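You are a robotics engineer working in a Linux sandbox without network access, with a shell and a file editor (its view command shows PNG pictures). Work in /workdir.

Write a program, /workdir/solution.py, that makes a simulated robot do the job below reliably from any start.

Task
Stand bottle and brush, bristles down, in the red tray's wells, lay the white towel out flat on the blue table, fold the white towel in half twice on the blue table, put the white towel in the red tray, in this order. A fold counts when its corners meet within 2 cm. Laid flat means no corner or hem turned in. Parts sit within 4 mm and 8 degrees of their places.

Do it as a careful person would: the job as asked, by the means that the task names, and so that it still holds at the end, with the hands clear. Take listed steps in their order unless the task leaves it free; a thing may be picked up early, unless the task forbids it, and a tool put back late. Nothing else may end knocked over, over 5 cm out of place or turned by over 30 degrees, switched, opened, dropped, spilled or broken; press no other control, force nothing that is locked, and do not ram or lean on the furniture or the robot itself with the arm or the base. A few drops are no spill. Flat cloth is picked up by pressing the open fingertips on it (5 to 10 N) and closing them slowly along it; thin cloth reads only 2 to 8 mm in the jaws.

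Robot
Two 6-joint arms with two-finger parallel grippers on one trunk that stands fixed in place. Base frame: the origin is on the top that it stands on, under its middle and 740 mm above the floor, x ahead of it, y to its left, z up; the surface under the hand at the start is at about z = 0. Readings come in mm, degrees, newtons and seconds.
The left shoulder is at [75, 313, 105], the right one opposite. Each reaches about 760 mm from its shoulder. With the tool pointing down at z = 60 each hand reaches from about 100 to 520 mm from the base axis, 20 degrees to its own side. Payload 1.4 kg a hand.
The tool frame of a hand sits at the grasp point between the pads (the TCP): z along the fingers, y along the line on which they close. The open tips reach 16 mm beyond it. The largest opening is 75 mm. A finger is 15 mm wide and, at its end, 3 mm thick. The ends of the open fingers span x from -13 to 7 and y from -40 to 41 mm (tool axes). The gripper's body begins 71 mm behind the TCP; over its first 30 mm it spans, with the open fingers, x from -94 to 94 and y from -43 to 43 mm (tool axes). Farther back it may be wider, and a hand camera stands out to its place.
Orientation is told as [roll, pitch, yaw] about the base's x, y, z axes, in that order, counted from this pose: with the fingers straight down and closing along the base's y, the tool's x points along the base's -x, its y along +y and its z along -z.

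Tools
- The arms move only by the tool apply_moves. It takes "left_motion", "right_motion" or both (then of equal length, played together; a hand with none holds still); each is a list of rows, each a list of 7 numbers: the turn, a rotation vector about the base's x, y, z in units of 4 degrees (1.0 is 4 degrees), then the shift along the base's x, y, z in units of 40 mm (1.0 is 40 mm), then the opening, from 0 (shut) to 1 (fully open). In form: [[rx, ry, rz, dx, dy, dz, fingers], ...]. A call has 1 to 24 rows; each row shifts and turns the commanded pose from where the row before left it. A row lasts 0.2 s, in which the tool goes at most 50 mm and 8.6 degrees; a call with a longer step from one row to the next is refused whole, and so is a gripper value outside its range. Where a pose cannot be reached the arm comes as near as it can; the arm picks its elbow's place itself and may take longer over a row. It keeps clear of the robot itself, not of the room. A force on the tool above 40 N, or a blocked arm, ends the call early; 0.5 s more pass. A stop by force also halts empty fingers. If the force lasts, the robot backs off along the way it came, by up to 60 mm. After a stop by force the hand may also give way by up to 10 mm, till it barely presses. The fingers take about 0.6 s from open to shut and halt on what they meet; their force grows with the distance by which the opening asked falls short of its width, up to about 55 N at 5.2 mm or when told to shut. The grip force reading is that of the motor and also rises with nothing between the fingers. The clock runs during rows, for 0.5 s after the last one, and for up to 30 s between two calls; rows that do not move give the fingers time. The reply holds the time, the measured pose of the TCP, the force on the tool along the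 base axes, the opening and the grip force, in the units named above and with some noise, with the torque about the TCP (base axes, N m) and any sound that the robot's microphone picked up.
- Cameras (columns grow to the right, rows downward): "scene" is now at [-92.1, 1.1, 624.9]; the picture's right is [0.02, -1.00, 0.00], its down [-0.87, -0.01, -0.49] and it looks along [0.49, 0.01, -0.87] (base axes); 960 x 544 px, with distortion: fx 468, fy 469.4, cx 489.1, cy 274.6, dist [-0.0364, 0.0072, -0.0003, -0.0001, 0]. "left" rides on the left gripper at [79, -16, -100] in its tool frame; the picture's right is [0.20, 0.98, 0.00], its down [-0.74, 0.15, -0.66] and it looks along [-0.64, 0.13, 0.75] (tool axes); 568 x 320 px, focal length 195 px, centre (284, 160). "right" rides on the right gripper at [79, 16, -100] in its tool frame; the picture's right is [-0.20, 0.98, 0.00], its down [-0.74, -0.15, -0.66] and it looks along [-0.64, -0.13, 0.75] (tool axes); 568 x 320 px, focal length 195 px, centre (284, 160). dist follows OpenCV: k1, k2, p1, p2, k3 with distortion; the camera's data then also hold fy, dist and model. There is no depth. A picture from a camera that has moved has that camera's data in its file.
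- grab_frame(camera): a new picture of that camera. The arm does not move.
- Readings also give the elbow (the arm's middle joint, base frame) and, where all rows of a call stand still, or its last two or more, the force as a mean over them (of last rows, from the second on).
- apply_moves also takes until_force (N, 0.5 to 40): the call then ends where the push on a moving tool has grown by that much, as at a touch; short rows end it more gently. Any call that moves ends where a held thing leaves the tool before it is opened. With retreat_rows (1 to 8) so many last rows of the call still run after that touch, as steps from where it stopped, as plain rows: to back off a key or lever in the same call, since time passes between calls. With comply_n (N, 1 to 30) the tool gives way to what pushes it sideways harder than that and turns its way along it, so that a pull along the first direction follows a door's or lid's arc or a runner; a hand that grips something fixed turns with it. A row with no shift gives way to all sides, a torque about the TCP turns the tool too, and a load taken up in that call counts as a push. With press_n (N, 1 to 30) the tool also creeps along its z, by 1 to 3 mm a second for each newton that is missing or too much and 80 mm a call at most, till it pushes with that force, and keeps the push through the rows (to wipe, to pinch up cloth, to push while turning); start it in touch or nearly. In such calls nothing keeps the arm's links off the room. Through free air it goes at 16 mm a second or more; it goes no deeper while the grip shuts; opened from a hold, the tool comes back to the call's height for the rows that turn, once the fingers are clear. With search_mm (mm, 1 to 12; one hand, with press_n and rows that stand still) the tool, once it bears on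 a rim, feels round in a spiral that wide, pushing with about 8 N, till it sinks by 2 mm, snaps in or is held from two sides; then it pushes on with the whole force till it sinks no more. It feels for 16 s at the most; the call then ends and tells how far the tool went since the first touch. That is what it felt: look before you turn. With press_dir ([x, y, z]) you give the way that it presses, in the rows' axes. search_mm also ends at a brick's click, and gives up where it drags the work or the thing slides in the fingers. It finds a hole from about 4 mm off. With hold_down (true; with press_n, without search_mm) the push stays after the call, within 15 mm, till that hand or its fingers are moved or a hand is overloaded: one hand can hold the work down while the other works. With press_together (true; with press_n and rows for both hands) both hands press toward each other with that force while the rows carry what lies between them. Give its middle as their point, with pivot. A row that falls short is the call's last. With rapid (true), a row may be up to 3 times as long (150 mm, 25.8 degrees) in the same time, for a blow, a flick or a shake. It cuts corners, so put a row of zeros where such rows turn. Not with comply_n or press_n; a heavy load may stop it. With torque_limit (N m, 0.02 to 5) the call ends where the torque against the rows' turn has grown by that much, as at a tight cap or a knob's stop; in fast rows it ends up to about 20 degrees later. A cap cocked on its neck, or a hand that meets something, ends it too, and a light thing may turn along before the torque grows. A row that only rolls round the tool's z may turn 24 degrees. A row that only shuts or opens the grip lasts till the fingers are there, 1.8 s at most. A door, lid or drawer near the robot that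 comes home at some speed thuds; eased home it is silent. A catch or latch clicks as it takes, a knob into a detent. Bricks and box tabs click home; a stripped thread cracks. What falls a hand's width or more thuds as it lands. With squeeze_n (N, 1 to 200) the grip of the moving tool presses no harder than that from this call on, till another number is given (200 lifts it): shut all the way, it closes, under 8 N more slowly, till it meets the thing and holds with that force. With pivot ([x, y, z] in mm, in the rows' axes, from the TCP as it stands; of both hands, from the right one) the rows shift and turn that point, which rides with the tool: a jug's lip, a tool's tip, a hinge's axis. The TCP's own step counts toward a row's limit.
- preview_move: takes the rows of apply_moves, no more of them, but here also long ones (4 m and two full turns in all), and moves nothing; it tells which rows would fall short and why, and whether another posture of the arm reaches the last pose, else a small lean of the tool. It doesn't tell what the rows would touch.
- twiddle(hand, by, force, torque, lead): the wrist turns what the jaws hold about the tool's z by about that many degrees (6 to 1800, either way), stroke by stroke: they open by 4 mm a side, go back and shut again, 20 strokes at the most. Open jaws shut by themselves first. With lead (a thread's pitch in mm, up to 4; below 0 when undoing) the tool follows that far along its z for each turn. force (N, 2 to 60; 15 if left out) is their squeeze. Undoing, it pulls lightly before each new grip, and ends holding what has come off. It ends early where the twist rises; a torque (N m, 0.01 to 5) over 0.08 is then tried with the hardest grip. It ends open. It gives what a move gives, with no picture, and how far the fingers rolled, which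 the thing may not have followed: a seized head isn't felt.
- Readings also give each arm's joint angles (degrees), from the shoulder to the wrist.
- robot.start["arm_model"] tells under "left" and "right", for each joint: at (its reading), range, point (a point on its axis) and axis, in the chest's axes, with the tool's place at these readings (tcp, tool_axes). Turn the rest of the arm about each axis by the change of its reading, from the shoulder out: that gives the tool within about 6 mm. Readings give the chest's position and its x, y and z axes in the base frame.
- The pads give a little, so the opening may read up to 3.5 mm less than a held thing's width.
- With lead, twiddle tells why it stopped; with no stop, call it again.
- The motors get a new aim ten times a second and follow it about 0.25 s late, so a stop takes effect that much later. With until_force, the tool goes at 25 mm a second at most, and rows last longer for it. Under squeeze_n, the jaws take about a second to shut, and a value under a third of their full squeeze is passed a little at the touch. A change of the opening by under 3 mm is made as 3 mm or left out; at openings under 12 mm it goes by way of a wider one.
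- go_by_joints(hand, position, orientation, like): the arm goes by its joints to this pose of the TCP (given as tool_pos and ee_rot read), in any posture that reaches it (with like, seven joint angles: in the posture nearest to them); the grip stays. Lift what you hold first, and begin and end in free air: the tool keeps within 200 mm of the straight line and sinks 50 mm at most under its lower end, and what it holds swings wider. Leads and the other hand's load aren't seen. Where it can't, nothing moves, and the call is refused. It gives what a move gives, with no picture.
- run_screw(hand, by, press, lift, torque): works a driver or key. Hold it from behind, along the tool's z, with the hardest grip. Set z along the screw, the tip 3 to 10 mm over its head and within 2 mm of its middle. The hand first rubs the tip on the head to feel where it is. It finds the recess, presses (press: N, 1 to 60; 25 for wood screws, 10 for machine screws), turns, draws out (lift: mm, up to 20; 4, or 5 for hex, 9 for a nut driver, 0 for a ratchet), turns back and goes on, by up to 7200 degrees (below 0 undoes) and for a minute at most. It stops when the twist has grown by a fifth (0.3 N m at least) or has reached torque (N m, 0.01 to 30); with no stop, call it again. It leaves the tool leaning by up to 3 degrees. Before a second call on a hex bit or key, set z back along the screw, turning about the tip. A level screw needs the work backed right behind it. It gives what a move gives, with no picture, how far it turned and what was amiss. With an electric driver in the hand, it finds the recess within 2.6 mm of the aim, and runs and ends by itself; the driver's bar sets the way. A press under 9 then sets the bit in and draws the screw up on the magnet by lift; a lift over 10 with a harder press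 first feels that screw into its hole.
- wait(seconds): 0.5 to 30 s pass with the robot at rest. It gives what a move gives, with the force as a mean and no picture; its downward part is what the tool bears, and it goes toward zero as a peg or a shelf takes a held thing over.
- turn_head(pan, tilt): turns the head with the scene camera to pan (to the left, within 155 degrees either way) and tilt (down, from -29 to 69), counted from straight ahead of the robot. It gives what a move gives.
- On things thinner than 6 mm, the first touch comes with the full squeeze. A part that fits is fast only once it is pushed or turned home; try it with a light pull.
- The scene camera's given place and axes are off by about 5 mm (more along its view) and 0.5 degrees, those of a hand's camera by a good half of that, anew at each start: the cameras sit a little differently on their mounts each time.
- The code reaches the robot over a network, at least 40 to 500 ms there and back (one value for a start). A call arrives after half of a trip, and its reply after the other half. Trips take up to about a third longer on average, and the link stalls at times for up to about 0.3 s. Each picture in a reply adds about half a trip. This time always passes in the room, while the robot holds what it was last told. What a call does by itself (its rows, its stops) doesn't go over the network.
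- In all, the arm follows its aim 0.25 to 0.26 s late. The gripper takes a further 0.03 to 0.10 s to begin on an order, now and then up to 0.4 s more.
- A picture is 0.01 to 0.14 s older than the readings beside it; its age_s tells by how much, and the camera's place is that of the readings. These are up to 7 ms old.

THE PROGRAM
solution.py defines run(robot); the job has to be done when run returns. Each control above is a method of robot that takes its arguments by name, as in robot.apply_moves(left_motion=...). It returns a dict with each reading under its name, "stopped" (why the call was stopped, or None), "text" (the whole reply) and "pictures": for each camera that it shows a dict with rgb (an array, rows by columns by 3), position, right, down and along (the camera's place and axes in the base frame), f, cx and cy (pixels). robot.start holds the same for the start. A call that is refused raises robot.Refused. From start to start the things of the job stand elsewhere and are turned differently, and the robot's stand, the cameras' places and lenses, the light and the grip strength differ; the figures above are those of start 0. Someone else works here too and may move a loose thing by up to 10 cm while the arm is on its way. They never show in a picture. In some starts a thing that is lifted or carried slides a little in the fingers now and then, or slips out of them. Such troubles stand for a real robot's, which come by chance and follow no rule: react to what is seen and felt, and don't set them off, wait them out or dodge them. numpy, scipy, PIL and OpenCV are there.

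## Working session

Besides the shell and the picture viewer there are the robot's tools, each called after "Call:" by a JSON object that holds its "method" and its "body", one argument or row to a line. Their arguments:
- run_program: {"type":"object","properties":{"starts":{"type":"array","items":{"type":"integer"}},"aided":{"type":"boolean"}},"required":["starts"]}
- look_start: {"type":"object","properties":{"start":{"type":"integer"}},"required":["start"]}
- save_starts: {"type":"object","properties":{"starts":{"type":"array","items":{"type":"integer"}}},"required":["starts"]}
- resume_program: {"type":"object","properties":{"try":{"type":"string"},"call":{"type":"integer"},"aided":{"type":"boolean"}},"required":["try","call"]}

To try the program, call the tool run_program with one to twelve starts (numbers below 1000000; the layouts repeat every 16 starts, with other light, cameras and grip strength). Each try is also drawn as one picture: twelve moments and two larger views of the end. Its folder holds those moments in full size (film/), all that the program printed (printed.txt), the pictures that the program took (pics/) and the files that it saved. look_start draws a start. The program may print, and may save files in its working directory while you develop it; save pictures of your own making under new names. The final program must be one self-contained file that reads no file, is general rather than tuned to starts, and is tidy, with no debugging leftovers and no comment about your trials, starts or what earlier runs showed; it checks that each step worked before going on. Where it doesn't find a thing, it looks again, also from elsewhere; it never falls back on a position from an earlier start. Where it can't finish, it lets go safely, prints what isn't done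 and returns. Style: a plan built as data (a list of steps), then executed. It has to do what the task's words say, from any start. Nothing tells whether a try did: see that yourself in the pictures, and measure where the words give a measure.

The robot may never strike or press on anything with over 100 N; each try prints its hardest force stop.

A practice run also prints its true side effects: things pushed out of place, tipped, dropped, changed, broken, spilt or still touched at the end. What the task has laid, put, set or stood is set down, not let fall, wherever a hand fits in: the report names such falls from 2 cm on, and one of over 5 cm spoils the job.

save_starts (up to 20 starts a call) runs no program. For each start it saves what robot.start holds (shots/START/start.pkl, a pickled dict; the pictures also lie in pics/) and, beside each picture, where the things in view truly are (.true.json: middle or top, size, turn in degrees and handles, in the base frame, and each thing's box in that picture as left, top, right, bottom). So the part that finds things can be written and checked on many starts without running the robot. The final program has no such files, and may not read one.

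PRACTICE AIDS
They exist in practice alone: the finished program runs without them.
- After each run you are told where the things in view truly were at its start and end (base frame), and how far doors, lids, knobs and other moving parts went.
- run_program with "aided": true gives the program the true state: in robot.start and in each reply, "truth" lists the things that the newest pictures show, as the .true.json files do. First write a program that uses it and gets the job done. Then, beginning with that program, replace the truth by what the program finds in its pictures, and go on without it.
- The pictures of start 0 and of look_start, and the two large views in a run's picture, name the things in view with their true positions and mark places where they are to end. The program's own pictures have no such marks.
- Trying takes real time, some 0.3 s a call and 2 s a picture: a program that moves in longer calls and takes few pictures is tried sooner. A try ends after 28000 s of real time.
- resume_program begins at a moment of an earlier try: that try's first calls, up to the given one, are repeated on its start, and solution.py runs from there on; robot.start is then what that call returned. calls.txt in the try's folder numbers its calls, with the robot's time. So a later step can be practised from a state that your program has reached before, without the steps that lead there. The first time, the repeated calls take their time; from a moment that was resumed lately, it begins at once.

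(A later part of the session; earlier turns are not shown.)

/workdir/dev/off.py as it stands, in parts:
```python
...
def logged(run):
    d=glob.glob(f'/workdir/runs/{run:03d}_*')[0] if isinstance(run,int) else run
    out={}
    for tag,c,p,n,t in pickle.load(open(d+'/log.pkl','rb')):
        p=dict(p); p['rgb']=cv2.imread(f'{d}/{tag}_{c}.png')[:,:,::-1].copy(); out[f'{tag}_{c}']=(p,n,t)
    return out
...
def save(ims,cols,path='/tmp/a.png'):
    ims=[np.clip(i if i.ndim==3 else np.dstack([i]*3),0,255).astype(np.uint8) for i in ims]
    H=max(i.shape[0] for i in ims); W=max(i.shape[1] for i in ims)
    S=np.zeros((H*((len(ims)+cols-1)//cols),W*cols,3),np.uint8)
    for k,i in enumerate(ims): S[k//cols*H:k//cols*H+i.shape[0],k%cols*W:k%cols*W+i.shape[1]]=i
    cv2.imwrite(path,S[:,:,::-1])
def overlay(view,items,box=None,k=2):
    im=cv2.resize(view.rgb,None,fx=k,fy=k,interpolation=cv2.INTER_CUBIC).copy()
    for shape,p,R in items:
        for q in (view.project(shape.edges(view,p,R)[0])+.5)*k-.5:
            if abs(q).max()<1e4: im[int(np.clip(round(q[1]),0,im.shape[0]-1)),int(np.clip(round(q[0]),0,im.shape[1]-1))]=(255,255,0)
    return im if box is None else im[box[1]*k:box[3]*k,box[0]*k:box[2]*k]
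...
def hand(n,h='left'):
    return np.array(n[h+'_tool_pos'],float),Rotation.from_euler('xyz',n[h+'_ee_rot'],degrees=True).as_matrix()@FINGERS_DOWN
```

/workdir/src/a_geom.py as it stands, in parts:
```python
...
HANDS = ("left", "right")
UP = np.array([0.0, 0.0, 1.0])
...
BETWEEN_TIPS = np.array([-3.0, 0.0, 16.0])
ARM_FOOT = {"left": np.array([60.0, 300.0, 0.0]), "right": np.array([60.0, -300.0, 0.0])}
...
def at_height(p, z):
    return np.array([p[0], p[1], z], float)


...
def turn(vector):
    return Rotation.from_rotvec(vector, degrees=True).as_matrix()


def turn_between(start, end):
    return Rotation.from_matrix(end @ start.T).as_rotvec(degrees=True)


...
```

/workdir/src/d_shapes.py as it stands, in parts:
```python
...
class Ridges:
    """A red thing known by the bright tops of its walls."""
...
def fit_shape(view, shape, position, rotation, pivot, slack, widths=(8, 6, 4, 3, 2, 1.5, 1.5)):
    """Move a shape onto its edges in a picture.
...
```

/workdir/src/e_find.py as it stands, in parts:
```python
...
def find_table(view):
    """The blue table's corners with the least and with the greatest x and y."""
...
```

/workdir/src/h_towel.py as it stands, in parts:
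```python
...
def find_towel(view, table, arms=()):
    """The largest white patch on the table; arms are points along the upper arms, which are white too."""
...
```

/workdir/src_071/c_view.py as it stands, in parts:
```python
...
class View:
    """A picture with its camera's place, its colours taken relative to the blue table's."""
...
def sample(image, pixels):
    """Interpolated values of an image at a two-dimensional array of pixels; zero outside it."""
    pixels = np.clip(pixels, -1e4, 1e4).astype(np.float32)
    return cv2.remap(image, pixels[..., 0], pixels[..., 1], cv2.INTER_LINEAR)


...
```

```bash
cd /workdir && cat > dev/f1slip2.py <<'E'
import sys,re,glob,ast,numpy as np
np.set_printoptions(suppress=True,precision=0,linewidth=220)
V=lambda l:[np.array(ast.literal_eval(v)) for v in re.findall(r'\[[-\d., ]+\]',l)]
out=[]
for d in sorted(glob.glob('/workdir/runs/0[4-9]*_start*')):
    try: N=open(d+'/notes.txt').read().split('\n')
    except: continue
    idx=[i for i,l in enumerate(N) if 'STEP' in l]+[len(N)]
    for a,b in zip(idx,idx[1:]):
        if 'fold_away' not in N[a]: continue
        ls=N[a:b]; o=lambda l:re.findall(r' o(\S+) g(\S+)',l)
        h=[l for l in ls if 'held left' in l]
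        if not h: continue
        k=[i for i,l in enumerate(ls) if 'pinched L' in l][-1]; pin=ls[k]; pr=[l for l in ls if 'pressed L' in l][-1]; pul=[l for l in ls if ' pulled' in l]; cut=[l for l in ls if 'CUT' in l and float(l.split()[0])>float(h[0].split()[0])]
        C=lambda l:np.array(ast.literal_eval(re.search(r'(\[\[.*\]\])',l).group(1)),float)
        try: c0=C([l for l in ls[:k] if '[[' in l][-1]); c1=C([l for l in ls[k:] if '[[' in l][0])
        except Exception: continue
        p=V(pr)[0]; q=V(pin)[0]; j=np.argmin(np.linalg.norm(c0[:,:2]-p[:2],axis=1))
        hs=[l for l in ls[:k] if 'hand sees left' in l][-1]
        op=float(o(pin)[0][0]); op2=float(o(pul[0])[0][0]) if pul else 0
        out.append((op2-op,f"{d[-12:]} {'SLIP' if cut else '    '} {op} {op2} corner {c0[j][:2]} press-c {p-c0[j]*[1,1,0]} rot {V(pr)[1]} F {V(pr)[2]} move {q-p} cmove {c1[j]-c0[j]} sees {hs.split(']',1)[1]}"))
for _,l in sorted(out): print(l)
E
python3 dev/f1slip2.py | awk 'NR<32 || NR%3==0'
```

```text
079_start175 SLIP 2.7 0 corner [267.  93.] press-c [-2. -9. 23.] rot [ 17.  -1. -89.] F [-1. -1.  6.] move [14.  5.  5.] cmove [15.  2.  5.] sees  [ 2. -2.  0.] 0 0.99
049_start126 SLIP 2.3 0 corner [234.  38.] press-c [-19. -20.  19.] rot [ 17.  -2. -85.] F [-1. -2.  7.] move [13.  3.  1.] cmove [14.  2.  4.] sees  [ -8.9 -11.    0. ] 6 0.97
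071_start146 SLIP 2.3 0 corner [221. -14.] press-c [ 2.  3. 23.] rot [ 17.  -1. -85.] F [ 0. -2.  5.] move [15.  2.  4.] cmove [14.  4.  8.] sees  [ 2.6 12.1  0. ] 4 0.98
/044_start94 SLIP 2.0 0 corner [237.  41.] press-c [-19. -20.  19.] rot [ 17.  -2. -86.] F [-1. -0.  6.] move [13.  3.  4.] cmove [11.  1.  3.] sees  [-9.1 -9.   0. ] 6 0.98
/043_start75      2.7 2.3 corner [252. -54.] press-c [ -2. -30.  27.] rot [ 17.  -0. -93.] F [ 0. -1.  5.] move [14.  1.  5.] cmove [18.  0. 10.] sees  [  1.5 -14.    0. ] 2 0.98
/044_start84      2.7 2.3 corner [251. -19.] press-c [ -8. -10.  21.] rot [ 17.  -1. -88.] F [-0. -1.  5.] move [13.  1.  6.] cmove [16.  0.  9.] sees  [-4.9 -2.2  0. ] 2 0.99
073_start158 SLIP 2.4 2.0 corner [275.  37.] press-c [-18. -23.  19.] rot [ 17.  -2. -85.] F [ 1. -2.  5.] move [14.  3.  4.] cmove [14.  1.  6.] sees  [-16.7  -3.4   0. ] 6 0.99
/043_start66      2.7 2.4 corner [212. -26.] press-c [ 5.  4. 23.] rot [ 17.  -1. -85.] F [-1. -2.  6.] move [14.  3.  4.] cmove [17.  4.  8.] sees  [ 5.4 16.2  0. ] 2 0.99
073_start162      2.6 2.3 corner [220. -20.] press-c [ 2.  3. 23.] rot [ 17.  -1. -87.] F [-1. -1.  6.] move [13.  2.  4.] cmove [14.  3.  8.] sees  [16.5 15.6  0. ] 2 0.99
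047_start127      2.5 2.2 corner [229.  85.] press-c [ -1. -12.  24.] rot [ 17.  -0. -91.] F [-0. -1.  6.] move [17. -0.  5.] cmove [19. -2.  9.] sees  [ 0. -3.  0.] 0 0.98
073_start161      2.3 2.0 corner [274.   4.] press-c [-12.  -8.  16.] rot [ 17.  -1. -90.] F [-2. -1.  6.] move [13.  2.  5.] cmove [14.  0.  7.] sees  [-6.8 11.6  0. ] 4 0.98
/043_start69      2.5 2.3 corner [181. -66.] press-c [-10. -10.  23.] rot [ 12.  -1. -88.] F [ 0. -3.  5.] move [12.  2.  5.] cmove [11.  1.  8.] sees  [-11.2   1.8   0. ] 4 0.98
/043_start73      2.5 2.3 corner [228. -26.] press-c [14.  7. 25.] rot [ 17.   1. -91.] F [-1. -1.  6.] move [15.  2.  6.] cmove [18.  4.  9.] sees  [20.8 23.3  0. ] -2 0.99
/049_start34      2.6 2.4 corner [217. -21.] press-c [ 2.  3. 23.] rot [ 17.  -0. -85.] F [ 0. -2.  6.] move [13.  4.  4.] cmove [14.  4.  7.] sees  [-2. 16.  0.] 2 0.99
047_start106      2.6 2.4 corner [259. -13.] press-c [  1. -15.  25.] rot [ 17.  -0. -89.] F [-1. -2.  6.] move [16.  2.  7.] cmove [16. -1. 17.] sees  [ 3. -4.  0.] 0 0.99
048_start123      2.5 2.3 corner [254. -45.] press-c [ -1. -28.  27.] rot [ 17.   1. -95.] F [ 0. -1.  6.] move [12.  0.  7.] cmove [16. -5. 17.] sees  [  3.5 -15.1   0. ] -2 0.97
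071_start149      2.6 2.4 corner [198. -76.] press-c [-7. -6. 23.] rot [ 17.  -1. -84.] F [ 0. -4.  6.] move [13.  4.  5.] cmove [14.  3.  8.] sees  [-4.9 -1.3  0. ] 2 0.98
073_start153      2.5 2.3 corner [228. -20.] press-c [15.  7. 24.] rot [ 17.  -0. -90.] F [-1. -2.  7.] move [13.  2.  5.] cmove [16.  3.  9.] sees  [14.5 14.5  0. ] 0 0.99
079_start164 SLIP 2.2 2.0 corner [202. -12.] press-c [-12. -16.  21.] rot [ 17.  -1. -88.] F [-0. -1.  5.] move [14.  3.  3.] cmove [15.  2.  5.] sees  [-10.    0.7   0. ] 2 0.98
079_start166      2.6 2.4 corner [214.  -6.] press-c [ -0. -17.  25.] rot [ 17.   2. -93.] F [ 0. -2.  6.] move [15.  1.  8.] cmove [17.  0. 11.] sees  [-1.  -9.9  0. ] -6 0.98
/043_start65      2.0 1.8 corner [235. -20.] press-c [-12. -10.  17.] rot [ 17.  -2. -86.] F [ 0. -1.  4.] move [13.  3.  3.] cmove [14.  0. -1.] sees  [-11.   -0.2   0. ] 6 0.99
/047_start99      2.4 2.2 corner [272.   6.] press-c [-19. -20.  21.] rot [ 17.  -1. -91.] F [-2. -2.  5.] move [15.  1.  5.] cmove [15.  1.  8.] sees  [-9.3 -9.7  0. ] 4 0.96
071_start147      2.4 2.2 corner [254.  -3.] press-c [-15. -23.  21.] rot [ 17.  -1. -84.] F [-0. -1.  5.] move [14.  4.  7.] cmove [17.  4. 11.] sees  [-16.1 -14.2   0. ] 4 0.99
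/044_start95      2.1 2.0 corner [276.  96.] press-c [-2. -8. 23.] rot [ 17.   0. -89.] F [ 0. -1.  5.] move [13.  5.  6.] cmove [14.  4.  9.] sees  [ 0. -2.  0.] 0 0.97
/044_start88      1.7 1.6 corner [260. -82.] press-c [-4. -8. 25.] rot [ 17.  -0. -97.] F [ 1. -3.  5.] move [13.  1.  8.] cmove [15.  0. 11.] sees  [-3.   0.2  0. ] -4 1.0
071_start145      1.9 1.8 corner [210. -24.] press-c [-11.  -1.  17.] rot [ 12.  -1. -88.] F [ 0. -2.  6.] move [12.  3.  4.] cmove [14.  3.  7.] sees  [-6.4 19.6  0. ] 4 0.98
048_start117      2.3 2.2 corner [239. -63.] press-c [-6. -6. 22.] rot [ 17.  -2. -87.] F [-0. -3.  6.] move [13.  3.  8.] cmove [16.  2. 11.] sees  [-14.4   3.5   0. ] 4 0.99
071_start144      2.3 2.2 corner [229.  -9.] press-c [ -1. -19.  25.] rot [ 17.   0. -89.] F [ 0. -1.  6.] move [12.  3.  8.] cmove [14.  2. 13.] sees  [-6. -4.  0.] 0 0.99
/043_start64      2.4 2.4 corner [234. -13.] press-c [ -0. -15.  25.] rot [ 17.   1. -90.] F [-0. -2.  5.] move [13.  2. 12.] cmove [17.  1. 16.] sees  [-1.3 -9.   0. ] -2 0.99
/043_start67      2.3 2.3 corner [261.   2.] press-c [-16. -23.  21.] rot [ 17.  -1. -85.] F [ 1. -2.  5.] move [15.  3.  6.] cmove [18.  2. 10.] sees  [-20.7 -19.5   0. ] 4 0.99
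/043_start71      1.6 1.6 corner [ 251. -130.] press-c [ -4. -21.  29.] rot [ 21.  -9. -91.] F [-0. -4.  5.] move [12. -0.  8.] cmove [14. -2. 17.] sees  [-4.3 -8.9  0. ] -2 1.0
/043_start76      2.5 2.5 corner [244. -24.] press-c [ -9. -22.  25.] rot [ 17.  -2. -89.] F [-1. -2.  5.] move [16.  2.  8.] cmove [17.  2. 11.] sees  [-10.  -5.   0.] 0 0.99
/044_start80      2.5 2.5 corner [241. -10.] press-c [  1. -21.  25.] rot [ 17.   0. -91.] F [ 0. -2.  6.] move [14.  3. 10.] cmove [17.  0. 21.] sees  [  5.6 -11.2   0. ] -2 0.97
/044_start85      2.4 2.4 corner [258. -52.] press-c [-6. -8. 21.] rot [ 18.  -3. -90.] F [-0. -2.  6.] move [13.  0.  6.] cmove [16. -1. 10.] sees  [-8.6  8.4  0. ] 4 0.98
/044_start91      2.5 2.5 corner [253. -58.] press-c [ -4. -29.  28.] rot [ 17.  -1. -94.] F [ 1. -2.  5.] move [13.  0.  3.] cmove [16. -3. 12.] sees  [-1. -3.  0.] 0 0.98
/049_start57      2.3 2.3 corner [211. -30.] press-c [20.  7. 25.] rot [ 17.   0. -89.] F [-1. -2.  5.] move [14.  2.  8.] cmove [21.  4. 12.] sees  [36.   7.9  0. ] -2 0.99
/049_start86      2.6 2.6 corner [229.   0.] press-c [ -1. -21.  25.] rot [ 17.   0. -93.] F [-1. -2.  4.] move [14.  3.  8.] cmove [15.  2. 11.] sees  [  3.2 -11.3   0. ] -4 0.94
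047_start103      2.3 2.3 corner [ 254. -112.] press-c [ -2. -25.  27.] rot [ 20.  -4. -94.] F [-0. -2.  5.] move [10.  0.  8.] cmove [13. -4. 19.] sees  [-2.2 -6.9  0. ] -2 0.99
047_start109      2.2 2.2 corner [221.  -8.] press-c [  5. -34.  30.] rot [ 17.   2. -98.] F [ 1. -2.  4.] move [14.  1.  4.] cmove [21. -3. 14.] sees  [  5.3 -34.1   0. ] -8 0.94
048_start111      2.5 2.5 corner [230.  89.] press-c [  2. -10.  24.] rot [ 17.  -0. -90.] F [-1. -2.  6.] move [15.  5.  9.] cmove [19.  3. 13.] sees  [4. 4. 0.] 0 0.99
048_start115      2.4 2.4 corner [215. -17.] press-c [-20. -23.  22.] rot [ 17.  -1. -88.] F [ 1. -2.  5.] move [14.  3.  6.] cmove [15.  1.  8.] sees  [-19.1  -9.1   0. ] 4 0.99
048_start119      2.3 2.3 corner [ 241. -106.] press-c [ -2. -20.  26.] rot [ 17.   0. -93.] F [ 1. -5.  5.] move [13.  2. 12.] cmove [18.  1. 16.] sees  [  0.1 -13.    0. ] -4 0.98
049_start121      2.3 2.3 corner [223. -13.] press-c [18.  3. 24.] rot [ 17.   0. -90.] F [-1.  0.  7.] move [15.  1.  5.] cmove [19.  1. 17.] sees  [14.5 15.5  0. ] -2 0.99
051_start201      2.8 2.8 corner [229. -16.] press-c [17.  5. 24.] rot [ 17.   0. -92.] F [ 0. -2.  6.] move [13.  2.  5.] cmove [18.  3.  8.] sees  [14.7 18.5  0. ] -2 0.98
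051_start207      2.3 2.3 corner [277.  98.] press-c [  1. -13.  23.] rot [ 17.  -1. -90.] F [-1. -1.  6.] move [15.  4.  9.] cmove [18.  4. 16.] sees  [ 7. -5.  0.] 0 0.97
071_start142      2.6 2.6 corner [238.  41.] press-c [-15. -19.  18.] rot [ 12.  -2. -83.] F [-0. -1.  6.] move [12.  3. 10.] cmove [13.  0. 14.] sees  [-5.7 -9.9  0. ] 8 0.97
071_start148      2.4 2.4 corner [222. -16.] press-c [ -9. -13.  20.] rot [ 12.  -1. -88.] F [ 0. -1.  6.] move [13.  2.  7.] cmove [14.  1. 11.] sees  [-4.6 -3.5  0. ] 4 0.97
073_start154      2.2 2.2 corner [230. -21.] press-c [  2. -11.  25.] rot [ 17.   0. -91.] F [-1. -2.  5.] move [15.  1.  7.] cmove [18.  0. 12.] sees  [7. 0. 0.] 0 0.97
073_start157      2.3 2.3 corner [224. -19.] press-c [  3. -37.  30.] rot [ 16.   2. -96.] F [ 0. -0.  5.] move [14.  2.  4.] cmove [19. -1. 13.] sees  [  4.  -19.5   0. ] -8 0.98
073_start163      2.0 2.0 corner [248.  -8.] press-c [-19. -23.  22.] rot [ 17.  -3. -85.] F [-1. -2.  5.] move [13.  2.  5.] cmove [14.  0.  7.] sees  [-13.8 -17.    0. ] 4 0.99
079_start168      2.4 2.4 corner [ 224. -115.] press-c [ -2. -18.  27.] rot [ 18.  -4. -92.] F [ 0. -4.  6.] move [14.  1.  9.] cmove [18.  0. 12.] sees  [-6. -2.  0.] 0 0.99
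079_start171      2.2 2.2 corner [205. -59.] press-c [ -2. -25.  28.] rot [ 17.   1. -91.] F [-0. -2.  6.] move [12.  2.  8.] cmove [17. -2. 16.] sees  [  6.2 -23.2   0. ] -2 0.96
079_start174      2.2 2.2 corner [271.  23.] press-c [-14. -20.  19.] rot [ 17.  -2. -83.] F [-0. -2.  5.] move [14.  5.  7.] cmove [17.  5. 13.] sees  [-13.8  -2.5   0. ] 6 0.99
```

```bash
cd /workdir && cat src/d_shapes.py; sed -n 1,33p src/e_find.py
```

```text
# ---------------------------------------------------------------- shapes of the hard things

def ring(radius, z, centre=(0, 0), count=24):
    return np.array([radius * heading(angle) + at_height(centre, z) for angle in np.arange(count) * 360 / count])


def rectangle(half_x, half_y, z, centre=(0, 0)):
    return np.array([[1, 1, 0], [-1, 1, 0], [-1, -1, 0], [1, -1, 0]]) * [half_x, half_y, 0] + at_height(centre, z)


def along_loop(points, pixels, spacing):
    """Evenly spaced points on a closed line, and the line's normals in the picture."""
    sides = np.roll(pixels, -1, 0) - pixels
    lengths = np.clip(np.linalg.norm(sides, axis=1), 1e-6, 1000)
    ends = np.cumsum(lengths)
    marks = np.arange(spacing / 2, ends[-1], spacing)
    side = np.searchsorted(ends, marks)
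    rest = ((ends[side] - marks) / lengths[side])[:, None]
    return (points[side] * rest + np.roll(points, -1, 0)[side] * (1 - rest),
            sides[side][:, ::-1] * [1, -1] / lengths[side, None])


class Solid:
    """A thing made of convex pieces, known by its outline."""

    def __init__(self, *pieces):
        self.pieces = [np.vstack(piece) for piece in pieces]

    def edges(self, view, position, rotation):
        hulls = []
        for piece in self.pieces:
            points = piece @ rotation.T + position
            pixels = view.project(points).astype(np.float32)
            order = cv2.convexHull(pixels, returnPoints=False)[:, 0]
            hulls.append((points[order], pixels[order]))
        hulls.sort(key=lambda hull: np.linalg.norm(hull[0].mean(0) - view.origin))
        edges = []
        for rank, hull in enumerate(hulls):
            points, normals = along_loop(*hull, 2.0)
            free = [all(cv2.pointPolygonTest(nearer, tuple(pixel), False) < 0 for _, nearer in hulls[:rank])
                    for pixel in view.project(points) + 0.7 * normals]
            edges.append((points[free], normals[free]))
        return tuple(map(np.vstack, zip(*edges)))

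    @staticmethod
    def contrast(view, strips):
        colour = sample(view.colour, strips)
        step = np.roll(colour, 2, 1) + np.roll(colour, 3, 1) - np.roll(colour, -2, 1) - np.roll(colour, -3, 1)
        return np.linalg.norm(step, axis=2) / 2 * (np.roll(colour[..., 0], 3, 1) < 0.85)


class Ridges:
    """A red thing known by the bright tops of its walls."""

    def __init__(self, *loops):
        self.loops = loops

    def edges(self, view, position, rotation):
        loops = [loop @ rotation.T + position for loop in self.loops]
        loops = [along_loop(loop, loop[:, :2], 3.0) for loop in loops]
        points, across = map(np.vstack, zip(*loops))
        lengthwise = view.project(points + np.c_[-across[:, 1], across[:, 0], 0 * across[:, 0]]) - view.project(points)
        return points, lengthwise[:, ::-1] * [1, -1] / np.maximum(np.linalg.norm(lengthwise, axis=1), 1e-6)[:, None]

    @staticmethod
    def contrast(view, strips):
        red = sample(view.rgb[..., 0], strips)
        sides = np.maximum(np.roll(red, 5, 1), np.roll(red, -5, 1)) + (np.roll(red, 5, 1) + np.roll(red, -5, 1)) / 2
        return 2 * np.maximum(red - sides / 2, 0) / (red + 10) * (sample(view.red, strips) > 0.5)


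BOTTLE = Solid([ring(19, 0), ring(19, 74), ring(8.5, 93)], [ring(10.5, 94), ring(10.5, 108)],
               [ring(3.5, 108), ring(1.8, 124)])
BRUSH = Solid([rectangle(15, 11, 0), rectangle(15, 11, 20)], [rectangle(17, 13, 20), rectangle(17, 13, 32)],
              [ring(7.5, 32), ring(7.5, 62)], [ring(7.5, 62), ring(10.7, 96), ring(7.8, 106)])
FINGER = np.array([[7.7, 0, 10.4], [7.7, 2, 10.4], [-7.3, 0, 10.4],
                   [4.7, 0, -45.6], [4.7, 17, -45.6], [-54.3, 0, -45.6]])
ROUND_WELL, SQUARE_WELL = np.array([-44.8, 131.0, 4.0]), np.array([44.9, 131.0, 4.0])
TRAY = Ridges(np.vstack([ring(11.6, 35, corner)[np.arange(6 * i, 6 * i + 7) % 24]
                         for i, corner in enumerate(rectangle(86.6, 151.6, 0))]),
              np.array([[-95, 98.6, 32.6], [95, 98.6, 32.6]]),
              ring(21.9, 29.6, ROUND_WELL), rectangle(19.1, 15.1, 23.8, SQUARE_WELL))


def fit_shape(view, shape, position, rotation, pivot, slack, widths=(8, 6, 4, 3, 2, 1.5, 1.5)):
    """Move a shape onto its edges in a picture.

    slack is how far it is expected to be turned about the pivot (degrees) and shifted (mm), per base axis.
    Returns its position, its rotation and the share of its edges that the picture confirms.
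    """
    offsets = np.arange(-2 * widths[0] - 3, 2 * widths[0] + 3.1, 0.5)
    change, confirmed = np.zeros(6), 0.0
    for width in widths:
        spin = turn(change[:3])
        points, normals = shape.edges(view, spin @ (position - pivot) + pivot + change[3:], spin @ rotation)
        seen = view.shows(view.project(points), 6)
        points, normals = points[seen], normals[seen]
        if len(points) < 12:
            return position, rotation, 0.0
        pixels = view.project(points)
        contrast = shape.contrast(view, pixels[:, None] + offsets[:, None] * normals[:, None])
        belief = (np.minimum(contrast, 0.3 + 0.3 * contrast) ** 3 * np.exp(-0.5 * (offsets / width) ** 2)
                  * (abs(offsets) < 2 * widths[0]))
        belief *= abs(offsets - offsets[belief.argmax(1), None]) < 1.6
        found = belief @ offsets / (belief.sum(1) + 1e-12)
        weight = np.clip(contrast[np.arange(len(points)), belief.argmax(1)] / 0.25, 0, 1) ** 2
        moves = [np.cross(np.radians(axis), points - pivot - change[3:]) for axis in np.eye(3)] + list(np.eye(3))
        effect = np.array([np.sum((view.project(points + move) - pixels) * normals, 1) for move in moves]).T
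        step = np.zeros(6)
        for _ in range(6):
            trust = weight / (1 + ((found - effect @ step) / (0.3 * width)) ** 2) / (1 + 0.25 * width ** 2)
            step = np.linalg.solve(effect.T @ (effect * trust[:, None]) + np.diag(1 / np.square(slack)),
                                   effect.T @ (trust * found) - change / np.square(slack))
        change += step
        confirmed = float(np.mean(weight * np.exp(-(found - effect @ step) ** 2)))
    spin = turn(change[:3])
    return spin @ (position - pivot) + pivot + change[3:], spin @ rotation, confirmed


# ---------------------------------------------------------------- finding things

# A standing part is taken at its grip, a fallen one at its top.
Part = namedtuple("Part", "name shape height yaws colour colour_heights grip_height grip_width "
                          "top_colour top_height top_width well rim")
PARTS = {"bottle": Part("bottle", BOTTLE, 124, (0,), "green", (12, 35, 55, 75), 66, 37,
                        "white", 102, 21, ROUND_WELL, 29.6),
         "brush": Part("brush", BRUSH, 106, (0, 45, 90, 135), "wood", (26, 42, 58), 90, 19.6,
                       "wood", 95, 20, SQUARE_WELL, 23.8)}


def blobs(mask, smallest):
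    """The connected patches of a mask, the largest first."""
    _, labels, stats, _ = cv2.connectedComponentsWithStats(mask.astype(np.uint8))
    return [labels == i + 1 for i in np.argsort(-stats[1:, 4]) if stats[i + 1, 4] >= smallest]


def despeckled(mask, size):
    return cv2.morphologyEx(mask.astype(np.uint8), cv2.MORPH_OPEN, np.ones((size, size)))


def best_fit(fits, least=0.45):
    """The fit that its picture confirms best, or None where none is good enough."""
    return max((fit for fit in fits if fit[2] > least), key=lambda fit: fit[2], default=None)


def camera_offset(view, position, rotation, opening):
    """How far a hand's camera is from its given place (tool axes), judged by where it sees the fingers."""
    fingers = Solid(*([(FINGER + [0, opening / 2, 0]) * [1, side, 1]] for side in (1, -1)))
    seen, _, confirmed = fit_shape(view, fingers, position, rotation, position, [0.01] * 3 + [3] * 3)
    return rotation.T @ (position - seen) if confirmed > 0.2 else np.zeros(3)
```

```bash
cd /workdir && python3 - <<'E'
import cv2,re,glob,numpy as np
d='runs/079_start174'
N=open(d+'/notes.txt').read().split('\n')
a=[i for i,l in enumerate(N) if 'STEP fold_away' in l][-1]
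tags=[(l.split()[2],l.split()[3]) for l in N[a:] if ' look ' in l and l.split()[3]!='scene']
print(tags)
ims=[cv2.putText(cv2.imread(f'{d}/{t}_{c}.png'),t+c,(5,20),0,.7,(0,0,255),2) for t,c in tags]
ims=ims[:2]+ims[2:4]+ims[-7:-5]+ims[-4:]
while len(ims)%3: ims.append(ims[0]*0)
cv2.imwrite('/tmp/a.png',np.vstack([np.hstack(ims[i:i+3]) for i in range(0,len(ims),3)]))
E
```

```text
[('024', 'left'), ('025', 'right'), ('026', 'left'), ('027', 'right'), ('028', 'left'), ('029', 'right'), ('030', 'left'), ('031', 'right'), ('032', 'left'), ('038', 'right'), ('039', 'right'), ('040', 'right'), ('042', 'right')]
```

View /tmp/a.png

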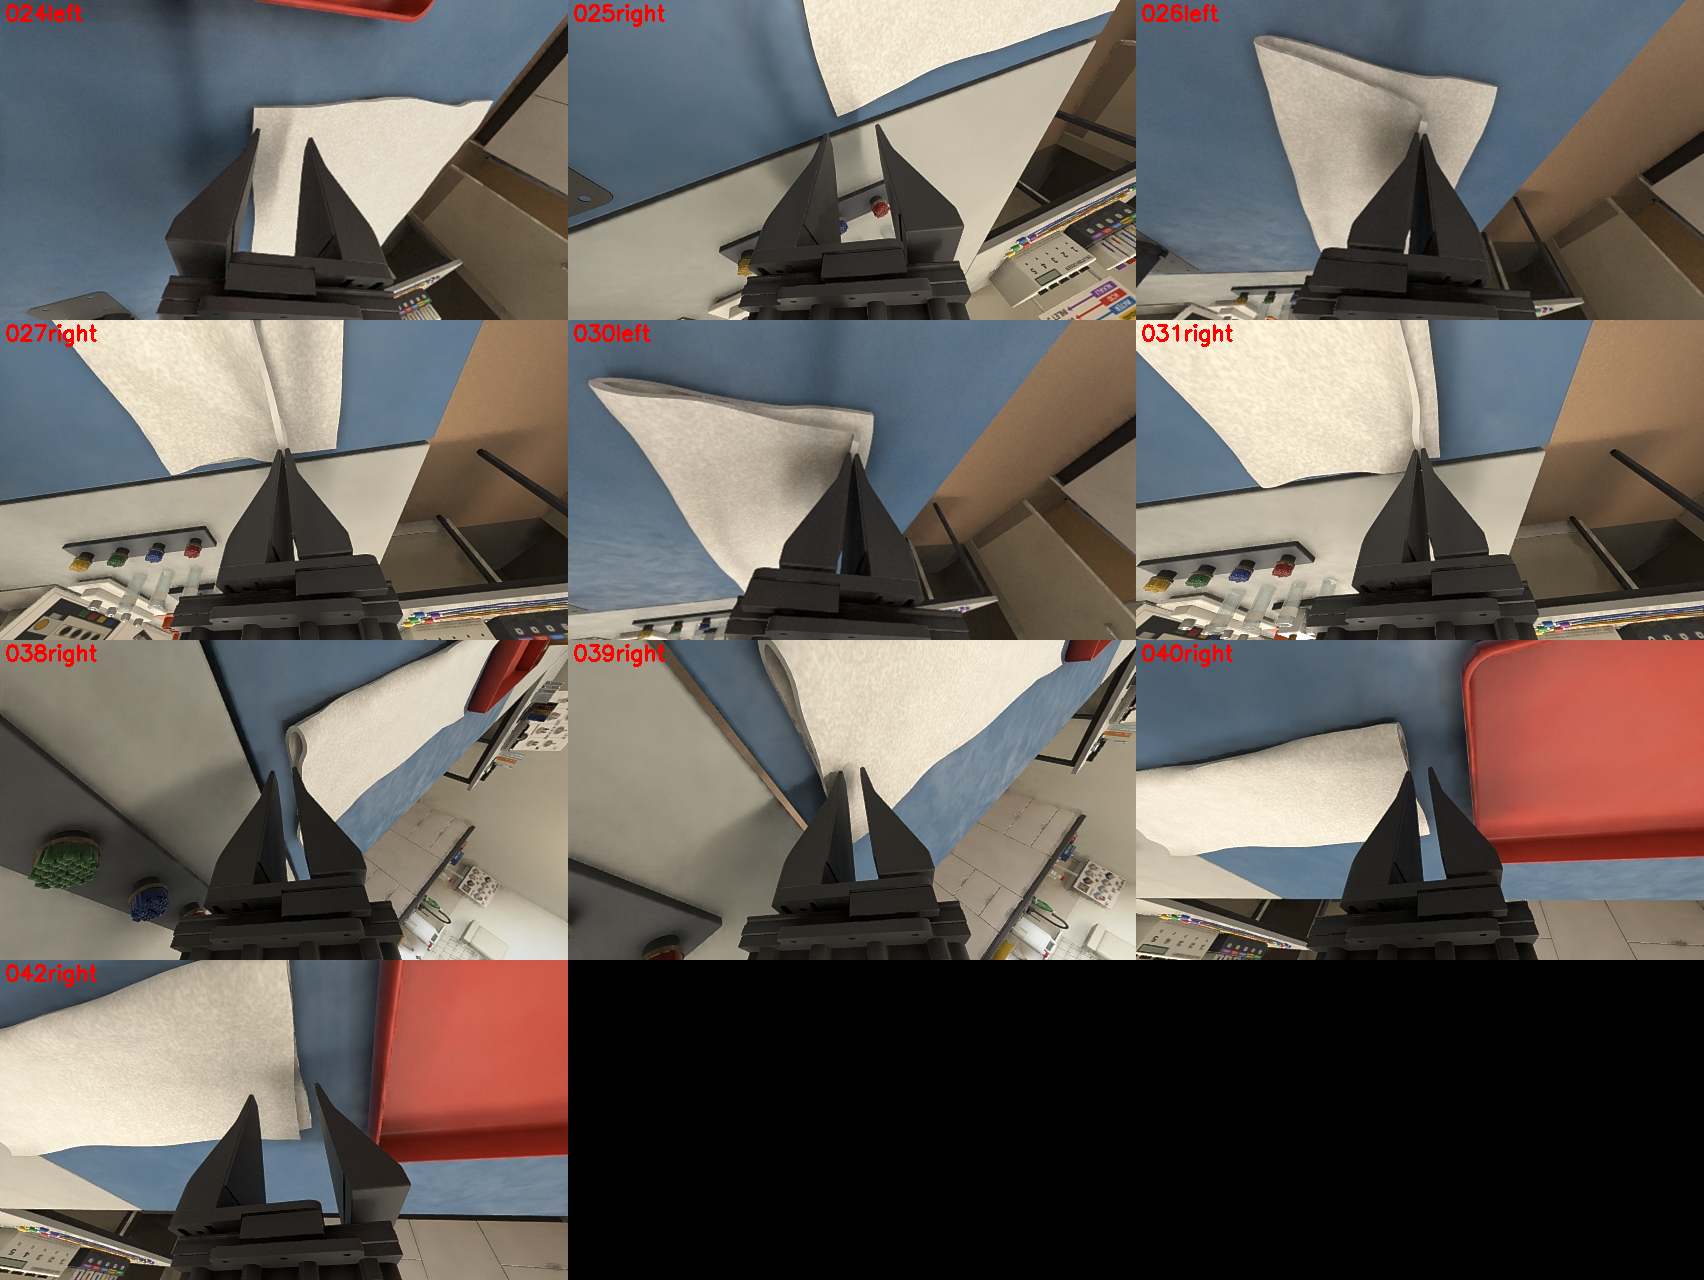

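```bash
cd /workdir && cat > dev/pose6.py <<'E'
exec(open('/workdir/dev/off.py').read())
import re,ast
NOTE=lambda *a:None
class Flat:
    def __init__(self,*loops): self.loops=loops
    edges=Ridges.edges
    @staticmethod
    def contrast(view,strips):
        hue=sample(view.red-view.blue,strips); lit=sample(view.light,strips)>-0.75
        step=np.roll(hue,2,1)+np.roll(hue,3,1)-np.roll(hue,-2,1)-np.roll(hue,-3,1)
        return abs(step)/2*np.roll(lit,3,1)*np.roll(lit,-3,1)*(np.maximum(np.roll(hue,3,1),np.roll(hue,-3,1))<0.75)
def fit(v,T,table,pos,rot,seen,spot,twist,z=4,use_table=True):
    loops=[T.outline[::4]*[1,1,0]+z*UP]
    if use_table: loops.append(np.array([[0,table[0,1],0],[table[1,0],table[0,1],0],[table[1,0],table[1,1],0],[-200,table[1,1],0],[-200,table[0,1],0.]]))
    S=Flat(*loops); tips=pos+rot@BETWEEN_TIPS; best=None
    for tw in {twist,0}:
        R0=turn(UP*tw); p0=seen-R0@spot
        f=fit_shape(v,S,p0,R0,at_height(seen,0),[5,5,5,10,10,8],(14,10,8,6,4,3,2,1.5,1.5))
        if best is None or f[2]>best[2]: best=f
    p,R,c=best   # world -> hand's world
    return S,p,R,c,turn_between(R,np.eye(3)),R.T@(tips-p)-tips
def sightings(runs):
  for run in runs:
    for d in sorted(glob.glob(f'/workdir/runs/{run}_start*'),key=lambda d:(int(d.split('start')[1])%16,d)):
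        try: N=open(d+'/notes.txt').read().split('\n'); L=logged(d)
        except Exception: continue
        table=find_table(View(L[[k for k in L if 'scene' in k][0]][0])); T=None
        for i,l in enumerate(N):
            if 'STEP' in l:
                step=l.split()[2]; k=0
                if step in('fold_away','fold_across'):
                    p,n,t=L[[x for x in N[i:] if ' look ' in x][0].split()[2]+'_scene']
                    T=find_towel(View(p),table,[q for h in HANDS for q in np.linspace(ARM_FOOT[h]+105*UP,n[h+'_elbow'],20)])
            if 'hand sees' in l and step in('fold_away','fold_across'):
                H=l.split()[3]; spot,sh=[np.array(x.split(),float) for x in re.findall(r'\[([^]]*)\]',l)]; twist=float(l.split()[-2])
                tag=N[i-1].split()[2]; p,n,t=L[tag+'_'+H]; k+=1
                yield dict(d=d,run=run,s=int(d.split('start')[1]),step=step,k=k,H=H,v=View(p),n=n,T=T,table=table,spot=spot,seen=spot+sh,twist=twist,t=t,tag=tag)
if __name__=='__main__':
    out=[]; ims=[]
    for c in sightings(sys.argv[1:]):
        pos,rot=hand(c['n'],c['H']); z=4 if c['step']=='fold_away' else 8
        spot=c['spot']
        if c['step']=='fold_across' and c['k']==3: spot=c['T'].outline[np.argmin(np.linalg.norm(c['T'].outline-spot,axis=1))]*[1,1,0]; spot=c['spot']-last
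        last=c['seen']-c['spot']
        S,p,R,conf,w,dp=fit(c['v'],c['T'],c['table'],pos,rot,c['seen'],spot,c['twist'],z)
        out.append({k:c[k] for k in('run','s','step','k','H','twist','spot','seen','tag','d')}|dict(w=w,dp=dp,conf=conf,p=p,R=R,pos=pos,rot=rot))
        if len(ims)<15: ims.append(overlay(c['v'],[(S,p,R)],k=1))
    pickle.dump(out,open('/tmp/pose6.pkl','wb')); save(ims,3)
    for o in sorted(out,key=lambda o:(o['step'],o['H'],o['k'] if o['step']=='fold_across' else 0,o['s']%16)): print(o['step'],o['H'],o['k'],o['s']%16,o['s'],'w',o['w'],'dp',o['dp'],'conf',round(o['conf'],2),'twist',o['twist'],'sees',(o['seen']-o['spot'])[:2])
E
time python3 dev/pose6.py 071 073 079 > /tmp/p6.txt; grep fold_away /tmp/p6.txt | cut -c11-
```

```text
left 1 0 144 w [ 1.3 -0.1  1.3] dp [ 10.7  -3.1 -12.2] conf 0.33 twist 0.0 sees [-6. -4.]
left 1 0 160 w [ 0.8 -0.1  0.8] dp [  4.   -8.6 -14.9] conf 0.39 twist 0.0 sees [1. 0.]
left 1 1 145 w [ 3.3 -3.9 -4.6] dp [  6.3 -19.    3.1] conf 0.42 twist 6.0 sees [-10.8  17. ]
left 2 1 145 w [ 3.1 -3.6 -4.9] dp [  2.8 -19.3   4.3] conf 0.44 twist 4.0 sees [-6.4 19.6]
left 1 1 161 w [ 4.4 -3.9 -4.6] dp [  4.5 -13.6  -3.7] conf 0.38 twist 4.0 sees [-6.8 11.6]
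left 1 2 146 w [-1.3 -3.2 -1.6] dp [ -1.7 -16.9  -9.6] conf 0.42 twist 4.0 sees [ 2.6 12.1]
left 1 2 146 w [-1.4 -3.1 -1.8] dp [ -1.5 -16.8 -10.3] conf 0.43 twist 4.0 sees [ 2.6 12.1]
left 1 2 146 w [-1.5 -3.1 -1.6] dp [ -2.3 -17.1 -10.2] conf 0.45 twist 2.0 sees [ 3.5 13.1]
left 1 2 162 w [-1.1 -1.9 -1.6] dp [-17.8 -15.4  -1.6] conf 0.42 twist 2.0 sees [16.5 15.6]
left 1 3 147 w [ 5.8 -2.6 -3. ] dp [14.5  8.6 -3.5] conf 0.28 twist 4.0 sees [-16.1 -14.2]
left 1 3 163 w [ 6.3 -3.4 -2.1] dp [21.7  7.9 -9.8] conf 0.29 twist 4.0 sees [-13.8 -17. ]
left 1 4 148 w [ 3.1 -3.3 -1.2] dp [ 5.2 -0.6 -2.7] conf 0.41 twist 2.0 sees [-7.9 -2.3]
left 2 4 148 w [ 3.5 -3.8 -1. ] dp [ 4.3 -1.3 -5.5] conf 0.44 twist 4.0 sees [-4.6 -3.5]
left 1 4 164 w [ 2.7 -3.  -0.5] dp [20.1 -5.8 -8.3] conf 0.4 twist 2.0 sees [-10.    0.7]
left 1 5 149 w [ 2.5 -5.1 -1. ] dp [ 4.  -3.9 -8.8] conf 0.43 twist 2.0 sees [-4.9 -1.3]
left 1 5 165 w [ 2.4 -4.8 -0.9] dp [13.6 -4.8 -6.7] conf 0.39 twist 4.0 sees [-14.  -1.]
left 1 6 150 w [ 1.1 -1.   4.9] dp [  8.6  -1.  -19.7] conf 0.35 twist -6.0 sees [ 2.1 -8.3]
left 1 6 166 w [1.1 0.  3.9] dp [  4.8   3.  -12.9] conf 0.36 twist -6.0 sees [-1.  -9.9]
left 1 7 151 w [1.6 1.6 0.3] dp [ 5.1  6.6 -2.4] conf 0.42 twist -2.0 sees [-4.3 -7.9]
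left 1 7 167 w [ 2.  -0.6  2.6] dp [ -1.9   2.3 -13.6] conf 0.39 twist -2.0 sees [  7.6 -12.3]
left 1 8 168 w [ 1.1 -0.1  1.2] dp [ 7.7 -0.8 -3.2] conf 0.35 twist 0.0 sees [-6. -2.]
left 1 9 153 w [-3.8  0.4  0.3] dp [-13.7 -14.3  -0.1] conf 0.43 twist 0.0 sees [14.5 14.5]
left 1 9 169 w [-3.4 -1.1  1.3] dp [-12.6 -29.4 -13.7] conf 0.39 twist -2.0 sees [21.9 24.3]
left 1 10 154 w [ 0.1 -0.5  1. ] dp [ -1.4  -9.1 -15.4] conf 0.37 twist 0.0 sees [7. 0.]
left 1 10 170 w [ 0.  -0.6  0.8] dp [  2.4  -1.4 -19.8] conf 0.35 twist 0.0 sees [  3. -11.]
left 1 11 155 w [3.1 1.3 0. ] dp [  3.5   7.8 -13.1] conf 0.41 twist 0.0 sees [  2. -17.]
left 1 11 171 w [ 1.   0.8 -6.6] dp [  8.   17.4 -11.5] conf 0.33 twist -2.0 sees [  6.2 -23.2]
left 1 12 140 w [ 3.1 -2.4  1.6] dp [ 11.9   2.9 -15.9] conf 0.29 twist -2.0 sees [ -4. -12.]
left 1 12 156 w [ 3.  -1.6  0.9] dp [ 14.5  -3.1 -12.8] conf 0.29 twist 0.0 sees [-8. -5.]
left 1 12 172 w [ 8.4 -3.2  6.9] dp [  9.3 -23.2 -16.5] conf 0.17 twist -2.0 sees [ -3. -10.]
left 1 13 141 w [-0.9 -6.6 -2.6] dp [-16.7 -11.9 -63. ] conf 0.25 twist -10.0 sees [  4.3 -19.8]
left 1 13 157 w [-1.8 -7.3 -4.8] dp [-19. -14. -66.] conf 0.27 twist -8.0 sees [  4.  -19.5]
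left 1 13 173 w [ 2.2 -0.  13.6] dp [ -0.8 -12.6 -20.7] conf 0.28 twist -8.0 sees [ -5.3 -23.5]
left 1 14 142 w [ 6.  -3.  -5.2] dp [ 8.5  1.5 -7.9] conf 0.46 twist 6.0 sees [-11.1  -9.2]
left 2 14 142 w [ 5.5 -3.1 -5.6] dp [ 5.5  2.5 -8.4] conf 0.47 twist 8.0 sees [-5.7 -9.9]
left 1 14 158 w [ 5.9 -0.8 -6.1] dp [15.8  0.1  2.4] conf 0.29 twist 6.0 sees [-16.7  -3.4]
left 1 14 174 w [ 5.9 -2.4 -5.5] dp [13.3 -3.6 -4.5] conf 0.33 twist 6.0 sees [-13.8  -2.5]
left 1 15 143 w [-0.3 -0.3  0.3] dp [ -0.9 -19.8 -15.1] conf 0.4 twist 0.0 sees [ 7. 14.]
left 1 15 159 w [ 0.5 -1.   0.4] dp [ 17.9 -13.1 -15. ] conf 0.35 twist 0.0 sees [-8.  6.]
left 1 15 175 w [ 2.3 -3.6  2.3] dp [  8.3 -10.  -23.9] conf 0.27 twist 0.0 sees [ 2. -2.]
left 1 15 175 w [ 4.5 -4.   2.2] dp [  8.1 -11.6 -27.7] conf 0.19 twist 0.0 sees [ 0. -3.]
right 2 0 144 w [-4.2 -2.9 -0.2] dp [ 13.  -11.2 -10.2] conf 0.7 twist 2.0 sees [-12.3   8.6]
right 2 0 160 w [-2.1 -2.7 -0.3] dp [  0.7 -11.8  -8.2] conf 0.73 twist 2.0 sees [-0.3  8. ]
right 3 1 145 w [-3.4 -1.  -3.2] dp [  2.1 -14.2   3.6] conf 0.81 twist 4.0 sees [-2.3 17.9]
right 2 1 161 w [ 2.5 -2.6 -1. ] dp [ 1.8 -9.7 -6.6] conf 0.71 twist 4.0 sees [-1.1  5. ]
right 2 2 146 w [-1.9  1.  -0.2] dp [ 2.2  8.1 -9.4] conf 0.74 twist 0.0 sees [ -1. -11.]
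right 2 2 146 w [-2.4  3.1 -2.3] dp [ 1.5 15.2 -5.6] conf 0.85 twist -2.0 sees [  0.7 -16.9]
right 2 2 162 w [ 0.8  2.  -0.6] dp [-10.9  17.2  -0.8] conf 0.74 twist 0.0 sees [ 12. -18.]
right 2 3 147 w [-3.  -2.   4.1] dp [ 11.5   6.9 -14.3] conf 0.62 twist -4.0 sees [-12.9 -12.1]
right 2 3 163 w [-2.7 -1.9  3.5] dp [ 7.9  7.5 -7.7] conf 0.63 twist -2.0 sees [-8.3 -8.7]
right 3 4 148 w [ 4.2 -1.6  0.2] dp [-1.6 -3.  -1.9] conf 0.73 twist 2.0 sees [3.  0.1]
right 2 4 164 w [-1.9 -0.4 -1.2] dp [ 3.9  3.3 -3.7] conf 0.8 twist 2.0 sees [-1.9 -4.1]
right 2 5 149 w [-3.2 -1.  -0.3] dp [ 0.2  5.7 -8.3] conf 0.79 twist 0.0 sees [ 1. -8.]
right 2 5 165 w [-3.  -0.5 -0.8] dp [ 9.2  6.2 -5.2] conf 0.84 twist 2.0 sees [-7.7 -8.3]
right 3 5 165 w [-2.3  0.2 -1.6] dp [ 9.1 10.2  0.4] conf 0.78 twist 4.0 sees [-4.4 -8.3]
right 2 6 150 w [-3.  -1.5  2. ] dp [ 2.6 -4.4 -4.5] conf 0.64 twist 0.0 sees [-1.  4.]
right 2 6 166 w [-3.  -2.1  2.2] dp [  5.5   2.  -12.5] conf 0.69 twist 0.0 sees [-4. -8.]
right 2 7 151 w [-9.4  1.6 -2.5] dp [-6.3 -7.   6.4] conf 0.73 twist 0.0 sees [ 6.7 17.8]
right 2 7 167 w [-2.8 -2.   0.2] dp [-13.9 -11.1  -2.5] conf 0.8 twist 0.0 sees [14. 12.]
right 2 8 168 w [-3.   3.6  4.8] dp [ 3.4 10.3 -1.9] conf 0.84 twist -8.0 sees [-5.2 -8.4]
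right 2 9 153 w [-1.4  1.1  1. ] dp [ 0.4  4.3 -4.3] conf 0.7 twist -2.0 sees [-0.2 -5. ]
right 2 9 169 w [-1.3  1.9  0.2] dp [ 0.8 -1.4 -2.5] conf 0.78 twist -2.0 sees [0. 1.]
right 2 10 154 w [ 0.7 -2.4 -0.7] dp [14.5  5.1 -1.6] conf 0.65 twist 4.0 sees [-13.5  -7. ]
right 2 10 170 w [ 2.7 -0.2 -2.5] dp [12.  27.2  1.6] conf 0.76 twist 2.0 sees [-10.  -28.4]
right 3 10 170 w [ 2.4  0.4 -3.1] dp [11.1 30.4  3.4] conf 0.7 twist 4.0 sees [ -3.9 -29.5]
right 2 11 155 w [-3.8 -0.5  1.3] dp [-10.5   1.4   1.4] conf 0.78 twist -2.0 sees [11.1  3.6]
right 2 11 171 w [-1.2 -0.9  2.2] dp [-15.2  11.2   5.1] conf 0.76 twist -2.0 sees [13.9 -3.5]
right 2 12 140 w [-7.9 -2.7  0. ] dp [ 0.2 -5.8 -9.2] conf 0.63 twist 2.0 sees [1.8 6.1]
right 2 12 156 w [-3.9 -2.3 -0.7] dp [  3.4 -13.4   1. ] conf 0.7 twist 2.0 sees [-3.6 16.9]
right 2 12 172 w [-2.8 -2.7  0.3] dp [ 0.6 -4.3 -4.7] conf 0.74 twist 2.0 sees [-0.1  4. ]
right 2 13 141 w [-3.8 -1.8 -0.6] dp [-0.2 -3.4 -2.4] conf 0.79 twist 0.0 sees [0. 6.]
right 2 13 157 w [-4.  -2.4  0.8] dp [ -0.2 -10.7  -6. ] conf 0.74 twist 0.0 sees [ 0. 11.]
right 2 13 173 w [-3.8 -3.3  1.3] dp [ 13.2 -11.3 -10. ] conf 0.69 twist 2.0 sees [-12.   7.]
right 3 13 173 w [-1.6 -2.9  0.7] dp [11.1 -6.5 -2.9] conf 0.72 twist 2.0 sees [-9.2  6.7]
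right 3 14 142 w [-4.4 -3.6 -0.8] dp [-9.1 -6.1  1.4] conf 0.73 twist 2.0 sees [ 7.6 11.3]
right 2 14 158 w [-2.3 -4.2 -0.7] dp [  1.1 -16.3  -1.3] conf 0.83 twist 2.0 sees [-2.6 17.9]
right 2 14 174 w [-1.8 -3.2 -0.7] dp [ -0.4 -20.1   1.9] conf 0.6 twist 4.0 sees [ 0.5 22.1]
right 2 15 143 w [2.3 3.4 2.8] dp [-4.7 -3.9 -4.3] conf 0.64 twist -4.0 sees [ 5.  -0.3]
right 2 15 159 w [-0.1  2.7  2.6] dp [ 8.4 -0.4 -3.9] conf 0.62 twist -4.0 sees [-7.1 -1.5]
right 2 15 175 w [-2.9  3.5  3. ] dp [ 3.2  5.9 -9.9] conf 0.54 twist -4.0 sees [-2.6 -7.8]
right 2 15 175 w [-1.1  2.3  4.1] dp [ 0.9  7.9 -7.6] conf 0.63 twist -6.0 sees [ -1.7 -10.9]
real	0m29.044s
user	0m28.517s
sys	0m1.382s
```

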